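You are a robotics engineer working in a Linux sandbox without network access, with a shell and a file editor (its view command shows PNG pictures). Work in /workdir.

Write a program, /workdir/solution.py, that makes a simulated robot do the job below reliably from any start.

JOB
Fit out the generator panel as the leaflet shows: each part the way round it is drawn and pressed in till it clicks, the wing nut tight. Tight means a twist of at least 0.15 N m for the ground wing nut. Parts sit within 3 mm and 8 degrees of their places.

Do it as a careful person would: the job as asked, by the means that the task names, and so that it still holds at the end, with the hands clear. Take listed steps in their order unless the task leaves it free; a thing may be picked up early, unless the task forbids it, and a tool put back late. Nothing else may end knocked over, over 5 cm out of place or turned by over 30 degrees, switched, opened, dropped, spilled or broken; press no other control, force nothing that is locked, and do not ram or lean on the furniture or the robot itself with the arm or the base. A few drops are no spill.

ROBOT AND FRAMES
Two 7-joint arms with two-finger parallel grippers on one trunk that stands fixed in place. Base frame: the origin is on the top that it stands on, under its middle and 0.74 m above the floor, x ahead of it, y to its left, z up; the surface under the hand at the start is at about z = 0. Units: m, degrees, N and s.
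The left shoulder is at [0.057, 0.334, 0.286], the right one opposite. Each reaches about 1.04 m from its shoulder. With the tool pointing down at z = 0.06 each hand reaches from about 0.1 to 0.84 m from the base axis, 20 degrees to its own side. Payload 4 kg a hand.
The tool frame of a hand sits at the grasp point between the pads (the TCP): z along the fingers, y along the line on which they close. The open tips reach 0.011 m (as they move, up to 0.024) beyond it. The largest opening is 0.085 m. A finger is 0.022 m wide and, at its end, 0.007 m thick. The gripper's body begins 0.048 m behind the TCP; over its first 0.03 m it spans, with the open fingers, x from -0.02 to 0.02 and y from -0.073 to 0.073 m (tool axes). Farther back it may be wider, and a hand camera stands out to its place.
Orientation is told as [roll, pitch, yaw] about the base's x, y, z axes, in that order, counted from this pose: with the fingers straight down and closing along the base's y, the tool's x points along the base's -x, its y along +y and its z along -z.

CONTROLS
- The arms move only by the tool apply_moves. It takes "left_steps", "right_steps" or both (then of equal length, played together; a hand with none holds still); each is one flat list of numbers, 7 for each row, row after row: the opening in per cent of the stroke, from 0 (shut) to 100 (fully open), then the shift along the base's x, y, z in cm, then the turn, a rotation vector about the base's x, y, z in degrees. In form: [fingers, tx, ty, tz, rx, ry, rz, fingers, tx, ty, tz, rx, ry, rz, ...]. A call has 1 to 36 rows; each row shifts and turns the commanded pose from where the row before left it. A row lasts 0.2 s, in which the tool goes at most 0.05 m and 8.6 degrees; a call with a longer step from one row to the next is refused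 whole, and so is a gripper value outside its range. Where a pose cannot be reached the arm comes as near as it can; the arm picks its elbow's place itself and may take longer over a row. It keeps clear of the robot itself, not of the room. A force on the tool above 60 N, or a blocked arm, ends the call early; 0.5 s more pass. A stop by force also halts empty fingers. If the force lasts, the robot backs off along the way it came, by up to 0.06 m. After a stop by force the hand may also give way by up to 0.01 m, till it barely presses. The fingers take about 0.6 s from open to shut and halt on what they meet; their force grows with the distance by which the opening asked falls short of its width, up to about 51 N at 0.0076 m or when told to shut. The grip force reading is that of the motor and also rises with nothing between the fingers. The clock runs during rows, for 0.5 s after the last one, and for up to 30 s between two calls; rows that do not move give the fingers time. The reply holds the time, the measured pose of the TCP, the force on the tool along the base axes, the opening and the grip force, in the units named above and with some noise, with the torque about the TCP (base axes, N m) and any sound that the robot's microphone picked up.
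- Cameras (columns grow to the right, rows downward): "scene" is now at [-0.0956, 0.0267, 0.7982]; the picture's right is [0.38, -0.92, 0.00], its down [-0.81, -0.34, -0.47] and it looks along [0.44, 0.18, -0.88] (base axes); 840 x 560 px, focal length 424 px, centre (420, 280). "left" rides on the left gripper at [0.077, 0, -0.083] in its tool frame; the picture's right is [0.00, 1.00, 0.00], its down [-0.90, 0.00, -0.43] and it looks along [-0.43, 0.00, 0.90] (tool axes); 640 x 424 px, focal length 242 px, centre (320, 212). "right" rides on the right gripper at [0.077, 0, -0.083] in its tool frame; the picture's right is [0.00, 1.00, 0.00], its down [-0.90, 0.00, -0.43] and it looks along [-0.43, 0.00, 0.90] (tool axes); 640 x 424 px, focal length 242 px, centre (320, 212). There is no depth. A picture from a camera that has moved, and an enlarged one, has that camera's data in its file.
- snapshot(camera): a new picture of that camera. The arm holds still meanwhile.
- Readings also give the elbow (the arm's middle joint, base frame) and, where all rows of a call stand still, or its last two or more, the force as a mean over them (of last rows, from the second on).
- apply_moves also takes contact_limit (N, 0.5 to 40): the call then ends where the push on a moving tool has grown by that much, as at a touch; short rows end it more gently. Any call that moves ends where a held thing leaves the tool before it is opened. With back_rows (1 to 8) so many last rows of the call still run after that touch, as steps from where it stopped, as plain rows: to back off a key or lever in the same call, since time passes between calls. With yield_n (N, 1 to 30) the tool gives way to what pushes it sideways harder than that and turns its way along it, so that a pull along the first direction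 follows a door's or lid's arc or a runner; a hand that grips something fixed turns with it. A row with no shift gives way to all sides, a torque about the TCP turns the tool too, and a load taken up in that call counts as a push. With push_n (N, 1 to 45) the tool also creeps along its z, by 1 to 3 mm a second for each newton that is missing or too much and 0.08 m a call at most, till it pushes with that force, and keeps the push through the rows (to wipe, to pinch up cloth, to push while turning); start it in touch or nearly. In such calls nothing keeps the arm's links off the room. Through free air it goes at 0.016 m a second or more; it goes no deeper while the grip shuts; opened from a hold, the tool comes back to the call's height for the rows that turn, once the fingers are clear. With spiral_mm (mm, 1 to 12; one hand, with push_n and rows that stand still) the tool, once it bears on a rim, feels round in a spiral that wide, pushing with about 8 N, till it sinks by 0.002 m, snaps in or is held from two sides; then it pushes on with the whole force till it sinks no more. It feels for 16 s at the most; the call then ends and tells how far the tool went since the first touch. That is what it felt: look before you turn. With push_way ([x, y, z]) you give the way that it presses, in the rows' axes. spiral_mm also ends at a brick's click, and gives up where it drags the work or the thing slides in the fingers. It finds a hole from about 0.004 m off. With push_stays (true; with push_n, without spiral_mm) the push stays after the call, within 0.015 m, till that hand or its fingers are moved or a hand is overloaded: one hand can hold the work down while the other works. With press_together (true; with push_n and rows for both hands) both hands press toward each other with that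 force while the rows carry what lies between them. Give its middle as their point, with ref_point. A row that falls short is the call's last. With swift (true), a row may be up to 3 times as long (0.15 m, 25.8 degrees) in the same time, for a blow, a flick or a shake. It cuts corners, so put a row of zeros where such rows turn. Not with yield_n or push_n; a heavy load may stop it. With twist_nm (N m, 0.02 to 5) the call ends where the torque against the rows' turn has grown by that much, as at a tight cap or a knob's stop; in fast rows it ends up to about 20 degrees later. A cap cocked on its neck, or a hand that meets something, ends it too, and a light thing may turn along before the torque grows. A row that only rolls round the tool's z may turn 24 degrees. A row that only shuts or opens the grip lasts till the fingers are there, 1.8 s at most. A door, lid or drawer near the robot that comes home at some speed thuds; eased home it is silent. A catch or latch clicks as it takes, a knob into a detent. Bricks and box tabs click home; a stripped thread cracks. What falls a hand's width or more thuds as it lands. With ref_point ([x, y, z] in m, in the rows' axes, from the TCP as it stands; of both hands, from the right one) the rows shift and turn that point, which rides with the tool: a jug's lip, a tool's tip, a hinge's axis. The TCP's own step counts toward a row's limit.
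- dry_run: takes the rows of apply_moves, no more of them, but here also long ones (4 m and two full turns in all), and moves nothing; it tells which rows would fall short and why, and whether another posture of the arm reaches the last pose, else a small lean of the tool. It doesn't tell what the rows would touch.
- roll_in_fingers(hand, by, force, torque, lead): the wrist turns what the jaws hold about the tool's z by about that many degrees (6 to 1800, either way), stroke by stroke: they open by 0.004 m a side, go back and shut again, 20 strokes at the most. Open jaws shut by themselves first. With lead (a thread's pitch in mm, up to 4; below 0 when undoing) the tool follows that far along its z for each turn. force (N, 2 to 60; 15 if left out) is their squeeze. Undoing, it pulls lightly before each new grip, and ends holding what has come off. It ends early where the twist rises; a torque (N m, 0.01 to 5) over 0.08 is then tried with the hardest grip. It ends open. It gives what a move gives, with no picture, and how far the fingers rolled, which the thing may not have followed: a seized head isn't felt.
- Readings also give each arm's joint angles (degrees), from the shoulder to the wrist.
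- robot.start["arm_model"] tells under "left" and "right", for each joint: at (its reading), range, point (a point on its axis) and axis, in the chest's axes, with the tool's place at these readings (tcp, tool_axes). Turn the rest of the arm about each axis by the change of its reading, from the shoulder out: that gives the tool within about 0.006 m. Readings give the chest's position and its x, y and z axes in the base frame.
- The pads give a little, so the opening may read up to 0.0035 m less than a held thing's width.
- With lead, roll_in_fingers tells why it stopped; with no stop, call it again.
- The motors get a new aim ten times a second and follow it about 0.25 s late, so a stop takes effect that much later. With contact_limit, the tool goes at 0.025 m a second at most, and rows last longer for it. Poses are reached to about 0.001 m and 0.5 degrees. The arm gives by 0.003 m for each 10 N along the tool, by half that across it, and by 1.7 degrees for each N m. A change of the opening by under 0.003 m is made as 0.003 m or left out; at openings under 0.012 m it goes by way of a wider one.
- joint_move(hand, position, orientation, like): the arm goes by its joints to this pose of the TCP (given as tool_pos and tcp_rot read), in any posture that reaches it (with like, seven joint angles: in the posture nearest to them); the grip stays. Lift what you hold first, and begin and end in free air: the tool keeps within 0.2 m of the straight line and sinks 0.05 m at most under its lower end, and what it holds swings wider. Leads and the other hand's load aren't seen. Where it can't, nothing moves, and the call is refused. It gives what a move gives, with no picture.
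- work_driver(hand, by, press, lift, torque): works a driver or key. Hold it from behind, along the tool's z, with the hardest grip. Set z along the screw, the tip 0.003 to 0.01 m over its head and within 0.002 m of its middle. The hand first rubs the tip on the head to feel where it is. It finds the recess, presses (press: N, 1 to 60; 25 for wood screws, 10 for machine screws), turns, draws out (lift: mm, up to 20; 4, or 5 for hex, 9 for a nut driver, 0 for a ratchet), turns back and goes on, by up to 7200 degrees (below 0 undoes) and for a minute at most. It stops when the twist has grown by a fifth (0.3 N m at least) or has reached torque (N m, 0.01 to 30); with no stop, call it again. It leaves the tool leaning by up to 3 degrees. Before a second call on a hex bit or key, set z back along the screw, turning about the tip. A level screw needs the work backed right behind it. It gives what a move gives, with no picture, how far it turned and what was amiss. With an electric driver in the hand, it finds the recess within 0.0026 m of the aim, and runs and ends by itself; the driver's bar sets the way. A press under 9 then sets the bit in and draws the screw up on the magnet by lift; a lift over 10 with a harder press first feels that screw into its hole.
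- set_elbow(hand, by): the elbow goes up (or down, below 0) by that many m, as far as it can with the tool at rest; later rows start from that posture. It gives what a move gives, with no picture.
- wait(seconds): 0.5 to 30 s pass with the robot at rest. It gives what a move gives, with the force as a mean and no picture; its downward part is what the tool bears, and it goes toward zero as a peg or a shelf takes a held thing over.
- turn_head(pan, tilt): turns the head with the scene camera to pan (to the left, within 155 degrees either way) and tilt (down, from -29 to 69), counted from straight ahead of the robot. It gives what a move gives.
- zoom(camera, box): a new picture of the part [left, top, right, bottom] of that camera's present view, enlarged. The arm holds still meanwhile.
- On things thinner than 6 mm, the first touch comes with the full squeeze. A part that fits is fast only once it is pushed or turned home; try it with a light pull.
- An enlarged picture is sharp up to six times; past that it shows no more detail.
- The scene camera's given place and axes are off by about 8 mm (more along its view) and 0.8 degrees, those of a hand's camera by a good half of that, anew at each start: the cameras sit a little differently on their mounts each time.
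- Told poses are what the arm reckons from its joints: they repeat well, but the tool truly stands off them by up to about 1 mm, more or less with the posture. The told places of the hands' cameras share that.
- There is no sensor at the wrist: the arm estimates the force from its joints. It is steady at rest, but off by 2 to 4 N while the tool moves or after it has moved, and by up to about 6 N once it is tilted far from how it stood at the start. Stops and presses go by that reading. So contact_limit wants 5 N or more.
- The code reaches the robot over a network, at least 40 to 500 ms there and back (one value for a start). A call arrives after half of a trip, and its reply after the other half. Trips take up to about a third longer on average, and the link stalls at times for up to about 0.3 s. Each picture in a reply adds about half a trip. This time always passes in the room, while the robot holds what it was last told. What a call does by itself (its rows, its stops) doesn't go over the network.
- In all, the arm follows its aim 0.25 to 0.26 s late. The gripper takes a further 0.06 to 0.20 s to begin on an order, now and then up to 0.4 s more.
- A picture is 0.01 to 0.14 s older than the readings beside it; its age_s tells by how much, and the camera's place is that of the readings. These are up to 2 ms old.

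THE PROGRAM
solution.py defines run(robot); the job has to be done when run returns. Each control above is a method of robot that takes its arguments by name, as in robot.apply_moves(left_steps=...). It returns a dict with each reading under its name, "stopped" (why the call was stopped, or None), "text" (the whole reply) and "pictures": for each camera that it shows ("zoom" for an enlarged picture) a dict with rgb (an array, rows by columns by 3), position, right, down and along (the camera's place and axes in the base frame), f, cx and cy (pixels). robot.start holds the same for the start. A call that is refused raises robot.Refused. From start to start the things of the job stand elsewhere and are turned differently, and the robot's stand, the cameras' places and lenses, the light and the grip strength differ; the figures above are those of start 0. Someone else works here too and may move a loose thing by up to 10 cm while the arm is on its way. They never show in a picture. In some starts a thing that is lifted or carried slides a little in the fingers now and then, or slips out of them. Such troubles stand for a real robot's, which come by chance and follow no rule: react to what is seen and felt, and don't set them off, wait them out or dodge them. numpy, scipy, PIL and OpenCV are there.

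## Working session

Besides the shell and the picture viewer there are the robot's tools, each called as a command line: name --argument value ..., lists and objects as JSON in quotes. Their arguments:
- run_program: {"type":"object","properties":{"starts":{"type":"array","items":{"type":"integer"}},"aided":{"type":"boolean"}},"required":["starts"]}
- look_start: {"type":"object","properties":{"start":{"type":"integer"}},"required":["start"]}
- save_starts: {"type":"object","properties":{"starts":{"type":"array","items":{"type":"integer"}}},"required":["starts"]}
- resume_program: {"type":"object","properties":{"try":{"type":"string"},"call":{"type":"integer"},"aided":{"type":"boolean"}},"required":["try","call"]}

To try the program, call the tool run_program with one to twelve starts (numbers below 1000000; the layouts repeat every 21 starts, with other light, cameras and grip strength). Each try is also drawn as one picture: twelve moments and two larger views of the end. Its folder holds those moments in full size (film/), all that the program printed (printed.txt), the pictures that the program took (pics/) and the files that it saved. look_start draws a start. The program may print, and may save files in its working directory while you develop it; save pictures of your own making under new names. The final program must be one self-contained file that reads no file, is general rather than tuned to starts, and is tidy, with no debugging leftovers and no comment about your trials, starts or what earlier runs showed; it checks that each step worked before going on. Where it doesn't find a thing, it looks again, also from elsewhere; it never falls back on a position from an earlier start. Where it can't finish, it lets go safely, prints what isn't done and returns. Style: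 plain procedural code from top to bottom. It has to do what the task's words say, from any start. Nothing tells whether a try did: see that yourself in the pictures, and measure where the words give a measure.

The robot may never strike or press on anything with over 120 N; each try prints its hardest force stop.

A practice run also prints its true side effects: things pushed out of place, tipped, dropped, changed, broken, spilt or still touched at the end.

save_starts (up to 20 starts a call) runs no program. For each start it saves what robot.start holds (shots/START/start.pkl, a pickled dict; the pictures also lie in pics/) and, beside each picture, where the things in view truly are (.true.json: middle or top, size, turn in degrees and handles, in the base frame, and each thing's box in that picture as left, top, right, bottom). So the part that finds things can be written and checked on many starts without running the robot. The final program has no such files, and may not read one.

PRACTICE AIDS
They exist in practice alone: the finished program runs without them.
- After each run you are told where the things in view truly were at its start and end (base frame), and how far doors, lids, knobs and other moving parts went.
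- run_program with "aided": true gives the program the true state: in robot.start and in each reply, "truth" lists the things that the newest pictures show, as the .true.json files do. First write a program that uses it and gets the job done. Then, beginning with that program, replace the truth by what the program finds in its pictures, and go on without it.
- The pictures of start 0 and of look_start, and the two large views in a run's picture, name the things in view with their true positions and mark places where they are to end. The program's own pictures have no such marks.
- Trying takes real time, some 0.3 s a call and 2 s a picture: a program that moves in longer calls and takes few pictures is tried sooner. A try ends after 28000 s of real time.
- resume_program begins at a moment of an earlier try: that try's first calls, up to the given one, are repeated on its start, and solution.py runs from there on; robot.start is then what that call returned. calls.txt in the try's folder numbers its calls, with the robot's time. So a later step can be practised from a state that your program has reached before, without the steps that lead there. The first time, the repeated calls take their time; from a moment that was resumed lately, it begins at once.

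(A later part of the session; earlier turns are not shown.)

run_program --starts '[2014,2015,2016,2017,2018,2019,2020,2021,2022,2023,2024,2025]'

```text
start 2014: the program ran to its end; ended at 1078 s after 598 calls; force stops 0; side effects: none; picture: runs/040_start2014/film.png
truly, at the start (base frame, m): ground collar middle [0.121, 0.176, 0.005], turned 7.0 degrees; square outlet middle [0.821, -0.081, 0.017], turned 155.0 degrees; square outlet middle [0.907, 0.07, 0.017], turned -62.0 degrees; reset breaker middle [0.185, -0.124, 0.011], turned 90.0 degrees; reset breaker middle [0.063, 0.107, 0.011], turned 20.0 degrees; round outlet middle [0.424, 0.139, 0.019], turned -70.0 degrees; accessory port middle [0.061, -0.075, 0.017], turned -157.0 degrees; engine switch middle [0.705, 0.219, 0.014], turned -16.0 degrees; volt meter middle [0.713, -0.041, 0.018], turned 147.0 degrees; hour meter middle [0.505, -0.123, 0.016], turned 115.0 degrees; green pilot light middle [0.79, 0.038, 0.013], turned 42.0 degrees; orange pilot light middle [0.484, 0.239, 0.013], turned -53.0 degrees; dust cap middle [0.187, 0.137, 0.009], turned -100.0 degrees; ground wing nut middle [0.113, -0.171, 0.009], turned -64.0 degrees; generator panel leaflet middle [0.394, -0.27, 0.133], turned 180.0 degrees
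truly, at the end (base frame, m): square outlet middle [0.555, 0.041, 0.037], turned 180.0 degrees; square outlet middle [0.49, 0.041, 0.037], turned 180.0 degrees; reset breaker middle [0.435, 0.041, 0.042], turned 180.0 degrees; reset breaker middle [0.311, 0.041, 0.042], turned 0.0 degrees; round outlet middle [0.373, 0.041, 0.035], turned -180.0 degrees; accessory port middle [0.252, 0.041, 0.037], turned 133.0 degrees; engine switch middle [0.56, -0.031, 0.042], turned 180.0 degrees; volt meter middle [0.495, -0.031, 0.036], turned 180.0 degrees; hour meter middle [0.42, -0.031, 0.038], turned -180.0 degrees; green pilot light middle [0.358, -0.031, 0.042], turned -78.0 degrees; orange pilot light middle [0.311, -0.031, 0.042], turned 6.0 degrees; dust cap middle [0.252, 0.041, 0.054], turned -101.0 degrees; ground wing nut middle [0.245, -0.031, 0.063], turned 154.0 degrees; generator panel leaflet middle [0.394, -0.27, 0.133], turned 180.0 degrees
The wing nut is tight at 0.45 N m.
The reset breaker slipped from the fingers.
The accessory port slipped from the fingers.
All parts are fitted.

start 2015: the program ran to its end; ended at 1017 s after 491 calls; force stops 0; side effects: none; picture: runs/040_start2015/film.png
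truly, at the start (base frame, m): ground collar middle [0.671, 0.121, 0.005], turned 102.0 degrees; square outlet middle [0.295, -0.176, 0.017], turned -24.0 degrees; square outlet middle [0.065, -0.137, 0.017], turned 37.0 degrees; reset breaker middle [0.834, -0.1, 0.011], turned -129.0 degrees; reset breaker middle [0.76, 0.136, 0.011], turned -30.0 degrees; round outlet middle [0.544, -0.177, 0.019], turned 154.0 degrees; accessory port middle [0.764, -0.254, 0.017], turned 44.0 degrees; engine switch middle [0.209, 0.101, 0.014], turned 148.0 degrees; volt meter middle [0.56, 0.112, 0.018], turned -170.0 degrees; hour meter middle [0.35, 0.134, 0.016], turned -17.0 degrees; green pilot light middle [0.471, 0.142, 0.013], turned 125.0 degrees; orange pilot light middle [0.246, 0.154, 0.013], turned 147.0 degrees; dust cap middle [0.841, 0.051, 0.009], turned 91.0 degrees; ground wing nut middle [0.725, 0.072, 0.009], turned 114.0 degrees; generator panel leaflet middle [0.414, 0.3, 0.133], turned 1.0 degrees
truly, at the end (base frame, m): ground collar middle [0.655, 0.031, 0.05], turned 101.0 degrees; square outlet middle [0.345, -0.041, 0.037], turned 0.0 degrees; square outlet middle [0.41, -0.041, 0.037], turned 0.0 degrees; reset breaker middle [0.589, -0.041, 0.042], turned -180.0 degrees; reset breaker middle [0.465, -0.041, 0.042], turned -180.0 degrees; round outlet middle [0.527, -0.041, 0.035], turned 120.0 degrees; accessory port middle [0.648, -0.041, 0.037], turned 73.0 degrees; engine switch middle [0.34, 0.031, 0.042], turned 0.0 degrees; volt meter middle [0.405, 0.031, 0.036], turned 0.0 degrees; hour meter middle [0.48, 0.031, 0.038], turned 0.0 degrees; green pilot light middle [0.542, 0.031, 0.042], turned 95.0 degrees; orange pilot light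 middle [0.589, 0.031, 0.042], turned 86.0 degrees; dust cap middle [0.648, -0.041, 0.054], turned 91.0 degrees; ground wing nut middle [0.655, 0.031, 0.063], turned 43.0 degrees; generator panel leaflet middle [0.414, 0.3, 0.133], turned 1.0 degrees
The wing nut is tight at 0.52 N m.
All parts are fitted.

start 2016: the program ran to its end; ended at 1003 s after 495 calls; force stops 0; side effects: none; picture: runs/040_start2016/film.png
truly, at the start (base frame, m): ground collar middle [0.396, 0.312, 0.005], turned 140.0 degrees; square outlet middle [0.451, 0.397, 0.017], turned 151.0 degrees; square outlet middle [0.22, 0.541, 0.017], turned -132.0 degrees; reset breaker middle [0.32, -0.023, 0.011], turned -141.0 degrees; reset breaker middle [0.099, 0.079, 0.011], turned -85.0 degrees; round outlet middle [0.484, -0.103, 0.019], turned -1.0 degrees; accessory port middle [0.367, -0.235, 0.017], turned 137.0 degrees; engine switch middle [0.476, 0.718, 0.014], turned -45.0 degrees; volt meter middle [0.216, 0.73, 0.018], turned 48.0 degrees; hour meter middle [0.323, 0.628, 0.016], turned -46.0 degrees; green pilot light middle [0.368, 0.572, 0.013], turned -13.0 degrees; orange pilot light middle [0.08, 0.408, 0.013], turned -46.0 degrees; dust cap middle [0.165, -0.091, 0.009], turned 171.0 degrees; ground wing nut middle [0.426, 0.119, 0.009], turned 21.0 degrees; generator panel leaflet middle [0.632, 0.175, 0.133], turned -88.0 degrees
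truly, at the end (base frame, m): ground collar middle [0.331, 0.096, 0.05], turned 111.0 degrees; square outlet middle [0.259, 0.34, 0.037], turned -91.0 degrees; square outlet middle [0.259, 0.405, 0.037], turned -90.0 degrees; reset breaker middle [0.259, 0.285, 0.042], turned -90.0 degrees; reset breaker middle [0.259, 0.161, 0.042], turned -90.0 degrees; round outlet middle [0.259, 0.223, 0.035], turned 29.0 degrees; accessory port middle [0.259, 0.102, 0.037], turned -164.0 degrees; engine switch middle [0.331, 0.41, 0.042], turned -90.0 degrees; volt meter middle [0.331, 0.345, 0.036], turned -90.0 degrees; hour meter middle [0.331, 0.27, 0.038], turned -90.0 degrees; green pilot light middle [0.331, 0.208, 0.042], turned -72.0 degrees; orange pilot light middle [0.331, 0.161, 0.042], turned -136.0 degrees; dust cap middle [0.259, 0.102, 0.054], turned -161.0 degrees; ground wing nut middle [0.331, 0.095, 0.063], turned 107.0 degrees
The wing nut is tight at 0.45 N m.
All parts are fitted.

start 2017: the program ran to its end; ended at 1020 s after 490 calls; force stops 0; side effects: none; picture: runs/040_start2017/film.png
truly, at the start (base frame, m): ground collar middle [0.707, -0.121, 0.005], turned -4.0 degrees; square outlet middle [0.246, 0.101, 0.017], turned -41.0 degrees; square outlet middle [0.269, -0.173, 0.017], turned -119.0 degrees; reset breaker middle [0.533, -0.171, 0.011], turned -116.0 degrees; reset breaker middle [0.717, -0.251, 0.011], turned 129.0 degrees; round outlet middle [0.837, 0.112, 0.019], turned 118.0 degrees; accessory port middle [0.928, 0.002, 0.017], turned 6.0 degrees; engine switch middle [0.427, 0.15, 0.014], turned -64.0 degrees; volt meter middle [0.05, -0.142, 0.018], turned 58.0 degrees; hour meter middle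 [0.192, -0.032, 0.016], turned 79.0 degrees; green pilot light middle [0.236, 0.181, 0.013], turned -20.0 degrees; orange pilot light middle [0.357, 0.106, 0.013], turned 132.0 degrees; dust cap middle [0.698, 0.145, 0.009], turned 173.0 degrees; ground wing nut middle [0.599, 0.123, 0.009], turned 107.0 degrees; generator panel leaflet middle [0.537, 0.301, 0.133], turned 0.0 degrees
truly, at the end (base frame, m): ground collar middle [0.655, 0.032, 0.05], turned -36.0 degrees; square outlet middle [0.345, -0.041, 0.037], turned 0.0 degrees; square outlet middle [0.41, -0.041, 0.037], turned 0.0 degrees; reset breaker middle [0.465, -0.041, 0.042], turned -180.0 degrees; reset breaker middle [0.589, -0.041, 0.042], turned -180.0 degrees; round outlet middle [0.527, -0.041, 0.035], turned 120.0 degrees; accessory port middle [0.648, -0.041, 0.037], turned 45.0 degrees; engine switch middle [0.34, 0.031, 0.042], turned 0.0 degrees; volt meter middle [0.405, 0.031, 0.036], turned 0.0 degrees; hour meter middle [0.48, 0.031, 0.038], turned 0.0 degrees; green pilot light middle [0.542, 0.031, 0.042], turned -49.0 degrees; orange pilot light middle [0.589, 0.031, 0.042], turned 71.0 degrees; dust cap middle [0.648, -0.041, 0.054], turned 144.0 degrees; ground wing nut middle [0.655, 0.031, 0.063], turned -166.0 degrees; generator panel leaflet middle [0.537, 0.301, 0.133], turned 0.0 degrees
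The wing nut is tight at 0.46 N m.
All parts are fitted.

start 2018: the program ran to its end; ended at 990 s after 485 calls; force stops 0; side effects: none; picture: runs/040_start2018/film.png
truly, at the start (base frame, m): ground collar middle [0.745, 0.16, 0.005], turned 92.0 degrees; square outlet middle [0.539, -0.21, 0.017], turned 73.0 degrees; square outlet middle [0.322, -0.11, 0.017], turned -88.0 degrees; reset breaker middle [0.829, 0.041, 0.011], turned -164.0 degrees; reset breaker middle [0.843, -0.044, 0.011], turned 120.0 degrees; round outlet middle [0.724, -0.201, 0.019], turned -86.0 degrees; accessory port middle [0.628, -0.159, 0.017], turned 68.0 degrees; engine switch middle [0.19, -0.063, 0.014], turned 135.0 degrees; volt meter middle [0.542, 0.131, 0.018], turned 154.0 degrees; hour meter middle [0.169, 0.141, 0.016], turned 35.0 degrees; green pilot light middle [0.257, -0.248, 0.013], turned -81.0 degrees; orange pilot light middle [0.261, -0.149, 0.013], turned 96.0 degrees; dust cap middle [0.669, 0.11, 0.009], turned -24.0 degrees; ground wing nut middle [0.892, 0.145, 0.009], turned -8.0 degrees; generator panel leaflet middle [0.559, 0.294, 0.133], turned 0.0 degrees
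truly, at the end (base frame, m): ground collar middle [0.654, 0.031, 0.05], turned 91.0 degrees; square outlet middle [0.41, -0.041, 0.037], turned 0.0 degrees; square outlet middle [0.345, -0.041, 0.037], turned 0.0 degrees; reset breaker middle [0.465, -0.041, 0.042], turned 0.0 degrees; reset breaker middle [0.589, -0.041, 0.042], turned -179.0 degrees; round outlet middle [0.527, -0.041, 0.035], turned -120.0 degrees; accessory port middle [0.648, -0.041, 0.037], turned 74.0 degrees; engine switch middle [0.34, 0.031, 0.042], turned 0.0 degrees; volt meter middle [0.405, 0.031, 0.036], turned 0.0 degrees; hour meter middle [0.48, 0.031, 0.038], turned 0.0 degrees; green pilot light middle [0.542, 0.031, 0.042], turned -51.0 degrees; orange pilot light middle [0.589, 0.031, 0.042], turned 156.0 degrees; dust cap middle [0.648, -0.041, 0.054], turned -24.0 degrees; ground wing nut middle [0.655, 0.031, 0.063], turned 16.0 degrees; generator panel leaflet middle [0.559, 0.294, 0.133], turned 0.0 degrees
The wing nut is tight at 0.49 N m.
All parts are fitted.

start 2019: the program ran to its end; ended at 915 s after 458 calls; force stops 0; side effects: none; picture: runs/040_start2019/film.png
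truly, at the start (base frame, m): ground collar middle [0.241, -0.192, 0.005], turned -59.0 degrees; square outlet middle [0.517, 0.469, 0.017], turned -117.0 degrees; square outlet middle [0.364, 0.475, 0.017], turned -167.0 degrees; reset breaker middle [0.392, -0.152, 0.011], turned -145.0 degrees; reset breaker middle [0.391, -0.27, 0.011], turned -92.0 degrees; round outlet middle [0.156, 0.193, 0.019], turned 168.0 degrees; accessory port middle [0.248, -0.252, 0.017], turned -82.0 degrees; volt meter middle [0.384, 0.589, 0.018], turned -9.0 degrees; hour meter middle [0.445, 0.27, 0.016], turned -175.0 degrees; green pilot light middle [0.136, 0.276, 0.013], turned -98.0 degrees; dust cap middle [0.202, -0.107, 0.009], turned 106.0 degrees; ground wing nut middle [0.428, -0.011, 0.009], turned -67.0 degrees; generator panel leaflet middle [0.607, 0.075, 0.133], turned -95.0 degrees; terminal box middle [0.67, -0.485, 0.025], turned -78.0 degrees
truly, at the end (base frame, m): ground collar middle [0.331, -0.004, 0.05], turned -26.0 degrees; square outlet middle [0.259, 0.305, 0.037], turned -90.0 degrees; square outlet middle [0.259, 0.24, 0.037], turned -90.0 degrees; reset breaker middle [0.259, 0.061, 0.042], turned -90.0 degrees; reset breaker middle [0.259, 0.185, 0.042], turned -90.0 degrees; round outlet middle [0.259, 0.123, 0.035], turned 150.0 degrees; accessory port middle [0.259, 0.002, 0.037], turned -78.0 degrees; engine switch middle [0.331, 0.31, 0.042], turned -90.0 degrees; volt meter middle [0.331, 0.245, 0.036], turned -90.0 degrees; hour meter middle [0.331, 0.17, 0.038], turned -90.0 degrees; green pilot light middle [0.331, 0.108, 0.042], turned -9.0 degrees; orange pilot light middle [0.331, 0.061, 0.042], turned -100.0 degrees; dust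 cap middle [0.259, 0.002, 0.054], turned 136.0 degrees; ground wing nut middle [0.331, -0.005, 0.063], turned -19.0 degrees
The wing nut is tight at 0.50 N m.
All parts are fitted.

start 2020: the program ran to its end; ended at 791 s after 446 calls; force stops 0; side effects: none; picture: runs/040_start2020/film.png
truly, at the start (base frame, m): ground collar middle [0.621, 0.182, 0.005], turned 98.0 degrees; square outlet middle [0.418, -0.161, 0.017], turned -73.0 degrees; square outlet middle [0.202, 0.256, 0.017], turned 93.0 degrees; reset breaker middle [0.83, 0.04, 0.011], turned 69.0 degrees; reset breaker middle [0.751, 0.133, 0.011], turned -137.0 degrees; round outlet middle [0.516, -0.185, 0.019], turned 100.0 degrees; accessory port middle [0.704, -0.159, 0.017], turned 170.0 degrees; engine switch middle [0.19, -0.075, 0.014], turned -80.0 degrees; volt meter middle [0.064, 0.104, 0.018], turned -137.0 degrees; hour meter middle [0.302, -0.148, 0.016], turned -62.0 degrees; green pilot light middle [0.198, 0.129, 0.013], turned -14.0 degrees; orange pilot light middle [0.277, 0.15, 0.013], turned 96.0 degrees; dust cap middle [0.617, 0.128, 0.009], turned -126.0 degrees; ground wing nut middle [0.763, -0.034, 0.009], turned 48.0 degrees; generator panel leaflet middle [0.535, 0.318, 0.133], turned -3.0 degrees
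truly, at the end (base frame, m): ground collar middle [0.656, 0.032, 0.05], turned 100.0 degrees; square outlet middle [0.345, -0.041, 0.037], turned 0.0 degrees; square outlet middle [0.41, -0.041, 0.037], turned 0.0 degrees; reset breaker middle [0.465, -0.041, 0.042], turned -1.0 degrees; reset breaker middle [0.589, -0.041, 0.042], turned 180.0 degrees; round outlet middle [0.527, -0.041, 0.035], turned 0.0 degrees; accessory port middle [0.648, -0.041, 0.037], turned -164.0 degrees; engine switch middle [0.34, 0.031, 0.042], turned 1.0 degrees; volt meter middle [0.405, 0.031, 0.036], turned 0.0 degrees; hour meter middle [0.48, 0.031, 0.038], turned 0.0 degrees; green pilot light middle [0.542, 0.031, 0.042], turned -75.0 degrees; orange pilot light middle [0.589, 0.031, 0.042], turned 65.0 degrees; dust cap middle [0.648, -0.041, 0.054], turned -156.0 degrees; ground wing nut middle [0.655, 0.031, 0.063], turned 14.0 degrees; generator panel leaflet middle [0.535, 0.318, 0.133], turned -3.0 degrees
The wing nut is tight at 0.47 N m.
All parts are fitted.

start 2021: the program ran to its end; ended at 1008 s after 549 calls; force stops 0; side effects: none; picture: runs/040_start2021/film.png
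truly, at the start (base frame, m): ground collar middle [0.031, 0.115, 0.005], turned -35.0 degrees; square outlet middle [0.573, 0.265, 0.017], turned 176.0 degrees; square outlet middle [0.711, 0.348, 0.017], turned -138.0 degrees; reset breaker middle [0.299, -0.019, 0.011], turned -127.0 degrees; reset breaker middle [0.142, 0.173, 0.011], turned 100.0 degrees; round outlet middle [0.326, -0.161, 0.019], turned 134.0 degrees; accessory port middle [0.198, -0.035, 0.017], turned -99.0 degrees; engine switch middle [0.564, 0.39, 0.014], turned 45.0 degrees; volt meter middle [0.238, 0.513, 0.018], turned 65.0 degrees; hour meter middle [0.18, 0.392, 0.016], turned -144.0 degrees; green pilot light middle [0.667, 0.531, 0.013], turned 158.0 degrees; orange pilot light middle [0.468, 0.463, 0.013], turned 12.0 degrees; dust cap middle [0.066, 0.072, 0.009], turned 50.0 degrees; ground wing nut middle [0.102, -0.046, 0.009], turned -12.0 degrees; generator panel leaflet middle [0.598, 0.048, 0.133], turned -143.0 degrees
truly, at the end (base frame, m): ground collar middle [0.267, 0.081, 0.05], turned -80.0 degrees; square outlet middle [0.388, 0.305, 0.037], turned -135.0 degrees; square outlet middle [0.434, 0.351, 0.037], turned -135.0 degrees; reset breaker middle [0.349, 0.266, 0.042], turned 44.0 degrees; reset breaker middle [0.262, 0.178, 0.042], turned 45.0 degrees; round outlet middle [0.305, 0.222, 0.035], turned -135.0 degrees; accessory port middle [0.22, 0.137, 0.037], turned -89.0 degrees; engine switch middle [0.489, 0.303, 0.042], turned -135.0 degrees; volt meter middle [0.443, 0.257, 0.036], turned -135.0 degrees; hour meter middle [0.39, 0.204, 0.038], turned -135.0 degrees; green pilot light middle [0.346, 0.161, 0.042], turned 113.0 degrees; orange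 pilot light middle [0.313, 0.127, 0.042], turned -33.0 degrees; dust cap middle [0.22, 0.137, 0.054], turned 65.0 degrees; ground wing nut middle [0.266, 0.081, 0.063], turned 121.0 degrees
The wing nut is tight at 0.45 N m.
All parts are fitted.

start 2022: the program ran to its end; ended at 988 s after 487 calls; force stops 0; side effects: none; picture: runs/040_start2022/film.png
truly, at the start (base frame, m): ground collar middle [0.335, -0.078, 0.005], turned 42.0 degrees; square outlet middle [0.543, 0.253, 0.017], turned -76.0 degrees; square outlet middle [0.253, 0.413, 0.017], turned -121.0 degrees; reset breaker middle [0.33, -0.147, 0.011], turned -163.0 degrees; reset breaker middle [0.066, -0.062, 0.011], turned -23.0 degrees; round outlet middle [0.312, -0.226, 0.019], turned 54.0 degrees; accessory port middle [0.08, 0.213, 0.017], turned -81.0 degrees; engine switch middle [0.205, 0.355, 0.014], turned 172.0 degrees; volt meter middle [0.52, 0.433, 0.018], turned 100.0 degrees; hour meter middle [0.401, 0.059, 0.016], turned 58.0 degrees; green pilot light middle [0.415, 0.127, 0.013], turned 64.0 degrees; orange pilot light middle [0.51, 0.148, 0.013], turned 87.0 degrees; dust cap middle [0.292, -0.01, 0.009], turned 9.0 degrees; ground wing nut middle [-0.037, -0.124, 0.009], turned -62.0 degrees; generator panel leaflet middle [0.593, -0.011, 0.133], turned -131.0 degrees
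truly, at the end (base frame, m): ground collar middle [0.196, 0.011, 0.05], turned 58.0 degrees; square outlet middle [0.363, 0.28, 0.037], turned -135.0 degrees; square outlet middle [0.317, 0.234, 0.037], turned -135.0 degrees; reset breaker middle [0.279, 0.195, 0.042], turned 45.0 degrees; reset breaker middle [0.191, 0.107, 0.042], turned 45.0 degrees; round outlet middle [0.235, 0.151, 0.035], turned 105.0 degrees; accessory port middle [0.149, 0.066, 0.037], turned 30.0 degrees; engine switch middle [0.418, 0.233, 0.042], turned -135.0 degrees; volt meter middle [0.372, 0.187, 0.036], turned -135.0 degrees; hour meter middle [0.319, 0.134, 0.038], turned -135.0 degrees; green pilot light middle [0.275, 0.09, 0.042], turned 19.0 degrees; orange pilot light middle [0.242, 0.057, 0.042], turned 72.0 degrees; dust cap middle [0.149, 0.066, 0.054], turned -33.0 degrees; ground wing nut middle [0.195, 0.01, 0.063], turned -33.0 degrees
The wing nut is tight at 0.46 N m.
All parts are fitted.

start 2023: the program ran to its end; ended at 520 s after 245 calls; force stops 0; side effects: none; picture: runs/040_start2023/film.png
truly, at the start (base frame, m): ground collar middle [0.345, -0.304, 0.005], turned 89.0 degrees; square outlet middle [0.476, 0.641, 0.017], turned 48.0 degrees; square outlet middle [0.434, 0.448, 0.017], turned -38.0 degrees; reset breaker middle [0.118, -0.03, 0.011], turned -48.0 degrees; reset breaker middle [0.392, -0.076, 0.011], turned 147.0 degrees; round outlet middle [0.216, -0.088, 0.019], turned -10.0 degrees; accessory port middle [0.252, -0.163, 0.017], turned 88.0 degrees; engine switch middle [0.183, 0.567, 0.014], turned -157.0 degrees; volt meter middle [0.383, 0.525, 0.018], turned -51.0 degrees; hour meter middle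 [0.447, 0.274, 0.016], turned -123.0 degrees; green pilot light middle [0.174, 0.259, 0.013], turned 135.0 degrees; orange pilot light middle [0.416, 0.374, 0.013], turned 59.0 degrees; dust cap middle [0.113, 0.145, 0.009], turned 129.0 degrees; ground wing nut middle [0.323, -0.166, 0.009], turned -113.0 degrees; generator panel leaflet middle [0.622, 0.295, 0.133], turned -93.0 degrees
truly, at the end (base frame, m): ground collar middle [0.331, 0.045, 0.05], turned 119.0 degrees; square outlet middle [0.476, 0.641, 0.017], turned 48.0 degrees; square outlet middle [0.434, 0.448, 0.017], turned -38.0 degrees; reset breaker middle [0.118, -0.03, 0.011], turned -48.0 degrees; reset breaker middle [0.392, -0.076, 0.011], turned 147.0 degrees; round outlet middle [0.216, -0.088, 0.019], turned -10.0 degrees; accessory port middle [0.252, -0.163, 0.017], turned 88.0 degrees; engine switch middle [0.331, 0.36, 0.042], turned -90.0 degrees; volt meter middle [0.331, 0.295, 0.036], turned -90.0 degrees; hour meter middle [0.331, 0.22, 0.038], turned -90.0 degrees; green pilot light middle [0.1, 0.289, 0.013], turned 10.0 degrees; orange pilot light middle [0.416, 0.374, 0.013], turned 59.0 degrees; dust cap middle [0.113, 0.145, 0.009], turned 129.0 degrees; ground wing nut middle [0.331, 0.045, 0.063], turned -93.0 degrees
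The wing nut is tight at 0.65 N m.
The green pilot light slipped from the fingers.
Not done: green pilot light, orange pilot light, square outlet, square outlet, reset breaker, reset breaker, round outlet, accessory port, dust cap

start 2024: the program ran to its end; ended at 911 s after 463 calls; force stops 0; side effects: none; picture: runs/040_start2024/film.png
truly, at the start (base frame, m): ground collar middle [0.415, -0.053, 0.005], turned 110.0 degrees; square outlet middle [0.119, 0.251, 0.017], turned 17.0 degrees; square outlet middle [0.444, 0.205, 0.017], turned 65.0 degrees; reset breaker middle [0.12, 0.088, 0.011], turned 170.0 degrees; reset breaker middle [0.02, 0.145, 0.011], turned 56.0 degrees; round outlet middle [0.539, -0.161, 0.019], turned -9.0 degrees; accessory port middle [0.24, -0.3, 0.017], turned -22.0 degrees; engine switch middle [0.251, 0.472, 0.014], turned -116.0 degrees; volt meter middle [0.435, 0.625, 0.018], turned 113.0 degrees; dust cap middle [0.456, -0.093, 0.009], turned 2.0 degrees; ground wing nut middle [0.429, 0.135, 0.009], turned -169.0 degrees; generator panel leaflet middle [0.608, 0.247, 0.133], turned -97.0 degrees
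truly, at the end (base frame, m): ground collar middle [0.331, 0.046, 0.05], turned 109.0 degrees; square outlet middle [0.259, 0.29, 0.037], turned -90.0 degrees; square outlet middle [0.259, 0.355, 0.037], turned -90.0 degrees; reset breaker middle [0.259, 0.235, 0.042], turned 90.0 degrees; reset breaker middle [0.259, 0.111, 0.042], turned -90.0 degrees; round outlet middle [0.259, 0.173, 0.035], turned 30.0 degrees; accessory port middle [0.259, 0.052, 0.037], turned -16.0 degrees; engine switch middle [0.331, 0.36, 0.042], turned -90.0 degrees; volt meter middle [0.331, 0.295, 0.036], turned -90.0 degrees; hour meter middle [0.331, 0.22, 0.038], turned -90.0 degrees; green pilot light middle [0.331, 0.158, 0.042], turned -94.0 degrees; orange pilot light middle [0.331, 0.111, 0.042], turned 160.0 degrees; dust cap middle [0.259, 0.052, 0.054], turned 2.0 degrees; ground wing nut middle [0.331, 0.045, 0.063], turned -96.0 degrees
The wing nut is tight at 0.68 N m.
All parts are fitted.

start 2025: the program ran to its end; ended at 962 s after 505 calls; force stops 0; side effects: none; picture: runs/040_start2025/film.png
truly, at the start (base frame, m): ground collar middle [0.373, 0.17, 0.005], turned -23.0 degrees; square outlet middle [0.858, 0.088, 0.017], turned 76.0 degrees; square outlet middle [0.697, -0.061, 0.017], turned 118.0 degrees; reset breaker middle [0.179, 0.13, 0.011], turned -6.0 degrees; reset breaker middle [-0.049, 0.09, 0.011], turned -23.0 degrees; round outlet middle [0.227, -0.217, 0.019], turned 23.0 degrees; accessory port middle [0.438, 0.216, 0.017], turned 72.0 degrees; engine switch middle [0.765, 0.008, 0.014], turned 151.0 degrees; volt meter middle [0.924, -0.025, 0.018], turned 150.0 degrees; hour meter middle [0.737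, 0.177, 0.016], turned -37.0 degrees; green pilot light middle [0.75, -0.182, 0.013], turned -47.0 degrees; orange pilot light middle [0.801, -0.089, 0.013], turned -9.0 degrees; dust cap middle [0.059, -0.127, 0.009], turned 57.0 degrees; ground wing nut middle [0.099, 0.048, 0.009], turned -86.0 degrees; generator panel leaflet middle [0.494, -0.287, 0.133], turned 179.0 degrees
truly, at the end (base frame, m): ground collar middle [0.246, -0.031, 0.05], turned -23.0 degrees; square outlet middle [0.49, 0.041, 0.037], turned -180.0 degrees; square outlet middle [0.555, 0.041, 0.037], turned -180.0 degrees; reset breaker middle [0.311, 0.041, 0.042], turned 0.0 degrees; reset breaker middle [0.435, 0.041, 0.042], turned 0.0 degrees; round outlet middle [0.373, 0.041, 0.035], turned 180.0 degrees; accessory port middle [0.252, 0.041, 0.037], turned 43.0 degrees; engine switch middle [0.56, -0.031, 0.042], turned -180.0 degrees; volt meter middle [0.495, -0.031, 0.036], turned 180.0 degrees; hour meter middle [0.42, -0.031, 0.038], turned 180.0 degrees; green pilot light middle [0.358, -0.031, 0.042], turned 73.0 degrees; orange pilot light middle [0.311, -0.031, 0.042], turned 141.0 degrees; dust cap middle [0.252, 0.041, 0.054], turned 86.0 degrees; ground wing nut middle [0.245, -0.031, 0.063], turned -75.0 degrees; generator panel leaflet middle [0.494, -0.287, 0.133], turned 179.0 degrees
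The wing nut is tight at 0.45 N m.
All parts are fitted.
```

```bash
cd /workdir; md5sum solution.py runs/040_start2023/solution.py; tail -42 runs/040_start2023/calls.txt | awk '{printf "%s:%s:%s ", $1,$2,$4}'; echo; ls runs/040_start2023/pics | grep png | tail -24 | tr '\n' ' '; python3 - <<'EOF'
import cv2,glob,numpy as np
a=sorted(glob.glob('/workdir/runs/040_start2023/pics/*.png'))[-11:]
a+=[sorted(glob.glob('/workdir/runs/040_start2014/film/*.png'))[-1]]
ims=[]
for f in a:
    im=cv2.resize(cv2.imread(f),(390,260));cv2.putText(im,f.split('/')[-3][-4:]+' '+f.split('/')[-1],(4,16),0,0.5,(0,255,255),1);ims.append(im)
cv2.imwrite('/workdir/tmp/m.png',np.vstack([np.hstack(ims[k:k+3]) for k in range(0,12,3)]))
EOF
```

```text
9226b7d5704526f3985952375575595d  solution.py
9226b7d5704526f3985952375575595d  runs/040_start2023/solution.py
204:436.8:apply_moves 205:438.3:apply_moves 206:440.8:joint_move 207:450.9:joint_move 208:451.0:zoom 209:452.2:apply_moves 210:453.9:apply_moves 211:456.5:apply_moves 212:457.3:apply_moves 213:459.3:apply_moves 214:460.1:apply_moves 215:461.6:apply_moves 216:463.0:apply_moves 217:464.2:apply_moves 218:469.3:joint_move 219:472.8:joint_move 220:476.2:joint_move 221:478.7:joint_move 222:478.9:snapshot 223:479.1:zoom 224:480.6:apply_moves 225:481.6:apply_moves 226:484.1:apply_moves 227:485.1:apply_moves 228:486.7:apply_moves 229:487.5:apply_moves 230:488.9:apply_moves 231:489.1:snapshot 232:489.4:zoom 233:490.7:zoom 234:492.0:zoom 235:493.3:zoom 236:494.6:zoom 237:495.9:zoom 238:500.3:joint_move 239:502.8:joint_move 240:502.9:snapshot 241:503.3:zoom 242:511.2:snapshot 243:511.6:zoom 244:519.6:snapshot 245:520.0:zoom 
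192_left.png 193_zoom.png 201_zoom.png 213_left.png 214_zoom.png 221_zoom.png 235_left.png 236_zoom.png 245_zoom.png 260_right.png 261_zoom.png 270_right.png 271_zoom.png 272_zoom.png 273_zoom.png 274_zoom.png 275_zoom.png 276_zoom.png 279_scene.png 280_zoom.png 281_scene.png 282_zoom.png 283_scene.png 284_zoom.png 
```

View /workdir/tmp/m.png

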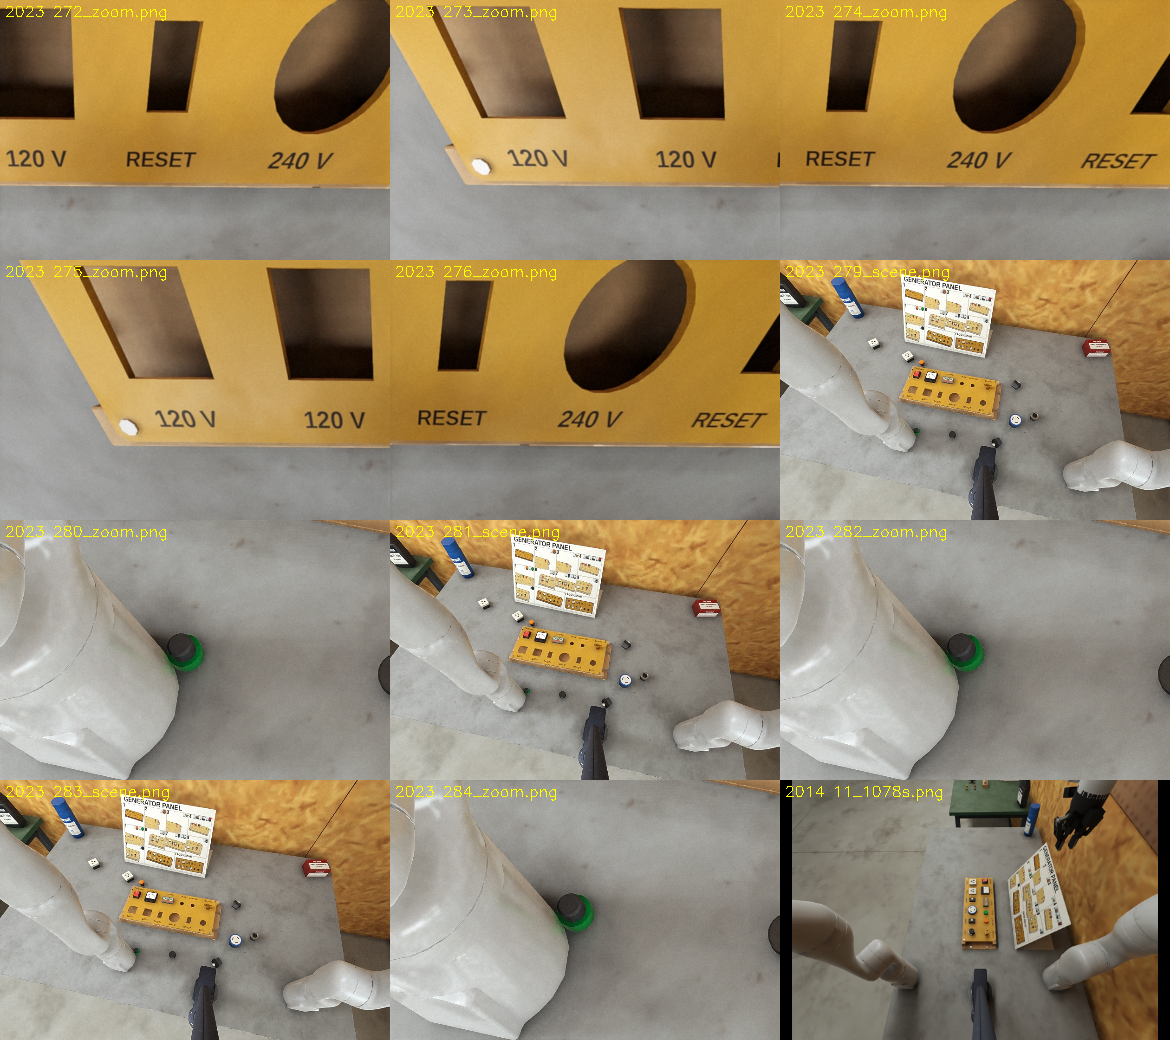

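```bash
cd /workdir; md5sum solution.py tmp/final_v10.py; wc -l solution.py; python3 -m py_compile solution.py && echo compiles; ls; ls dev dev/src; grep -nE "open\(|truth|pickle|imwrite|np\.load|np\.save|\.save\(" solution.py | head
```

```text
9226b7d5704526f3985952375575595d  solution.py
9226b7d5704526f3985952375575595d  tmp/final_v10.py
2158 solution.py
compiles
__pycache__
dev
pics
runs
shots
solution.py
start0
tmp
dev:
a.py
ba_panel.py
build.py
cal0.py
common.py
debug.py
dims.py
dims2.py
drops.py
e1.py
e2.py
e3.py
e4.py
e5.py
e6.py
exp1.py
exp2.py
exp3.py
exp4.py
exp5.py
exp6.py
exp_head.py
fake.py
force.py
kin_test.py
leaf.py
lg.sh
lib0.py
mont.py
probe1.py
src
sub.py
t3.py
t4.py
t5.py
t_alt.py
t_bias.py
t_cal.py
t_cal2.py
t_cal3.py
t_cal4.py
t_cal5.py
t_cap.py
t_cap2.py
t_cap3.py
t_cap4.py
t_cap5.py
t_cap6.py
t_col.py
t_collar.py
t_dim.py
t_first.py
t_fix.py
t_hand.py
t_held.py
t_inh.py
t_leaf.py
t_legs.py
t_mast.py
t_mc.py
t_mcs.py
t_noise.py
t_none.py
t_np.py
t_plan.py
t_port.py
t_push.py
t_r2.py
t_rec.py
t_rec2.py
t_rec3.py
t_room.py
t_route.py
t_shunt.py
t_sum.py
t_true.py
t_w2.py
t_wall.py
t_x.py
vm.py
wv.py

dev/src:
a_geometry.py
b_models.py
c_fit.py
d_room.py
e_arms.py
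f_plan.py
g_see.py
h_grasp.py
i_work.py
z_run.py
```

```bash
cd /workdir; ls -d tries/* 2>/dev/null | tail -20; ls -d */ | head -30
```

```text
__pycache__/
dev/
pics/
runs/
shots/
start0/
tmp/
```

```bash
cd /workdir; ls -lt --time-style=full-iso runs | head -30
```

```text
total 672
drwxr-xr-x 4 agent agent  4096 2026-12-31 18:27:52.685430938 +0000 040_start2014
drwxr-xr-x 4 agent agent  4096 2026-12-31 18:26:21.901427109 +0000 040_start2021
drwxr-xr-x 4 agent agent  4096 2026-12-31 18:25:24.121424672 +0000 040_start2022
drwxr-xr-x 4 agent agent  4096 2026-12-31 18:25:19.317424470 +0000 040_start2015
drwxr-xr-x 4 agent agent  4096 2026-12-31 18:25:16.169424337 +0000 040_start2017
drwxr-xr-x 4 agent agent  4096 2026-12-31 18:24:36.773422675 +0000 040_start2016
drwxr-xr-x 4 agent agent  4096 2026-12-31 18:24:32.789422507 +0000 040_start2025
drwxr-xr-x 4 agent agent  4096 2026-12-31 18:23:53.969420870 +0000 040_start2018
drwxr-xr-x 4 agent agent  4096 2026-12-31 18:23:50.041420704 +0000 040_start2019
drwxr-xr-x 4 agent agent  4096 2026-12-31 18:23:46.049420536 +0000 040_start2024
drwxr-xr-x 4 agent agent  4096 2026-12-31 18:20:40.269412700 +0000 040_start2020
drwxr-xr-x 4 agent agent  4096 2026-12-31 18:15:46.329400302 +0000 040_start2023
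drwxr-xr-x 4 agent agent  4096 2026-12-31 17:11:37.625237970 +0000 039_start1027
drwxr-xr-x 4 agent agent  4096 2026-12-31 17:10:40.245235550 +0000 039_start1028
drwxr-xr-x 4 agent agent  4096 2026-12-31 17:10:39.109235502 +0000 039_start107
drwxr-xr-x 4 agent agent  4096 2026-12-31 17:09:42.197233101 +0000 039_start1030
drwxr-xr-x 4 agent agent  4096 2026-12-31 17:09:37.689232911 +0000 039_start1021
drwxr-xr-x 4 agent agent  4096 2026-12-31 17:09:03.797231482 +0000 039_start42
drwxr-xr-x 4 agent agent  4096 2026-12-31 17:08:47.221230783 +0000 039_start1029
drwxr-xr-x 4 agent agent  4096 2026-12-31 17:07:32.945227650 +0000 039_start191
drwxr-xr-x 4 agent agent  4096 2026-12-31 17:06:30.913225033 +0000 039_start1033
drwxr-xr-x 4 agent agent  4096 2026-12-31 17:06:28.897224948 +0000 039_start1032
drwxr-xr-x 4 agent agent  4096 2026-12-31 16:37:07.885150672 +0000 038_start1021
drwxr-xr-x 4 agent agent  4096 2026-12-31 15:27:04.200973367 +0000 037_start1023
drwxr-xr-x 4 agent agent  4096 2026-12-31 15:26:28.520971862 +0000 037_start1022
drwxr-xr-x 4 agent agent  4096 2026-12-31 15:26:10.392971098 +0000 037_start1018
drwxr-xr-x 4 agent agent  4096 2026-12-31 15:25:41.672969887 +0000 037_start1026
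drwxr-xr-x 4 agent agent  4096 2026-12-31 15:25:32.456969498 +0000 037_start1021
drwxr-xr-x 4 agent agent  4096 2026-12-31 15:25:03.872968292 +0000 037_start1015
```

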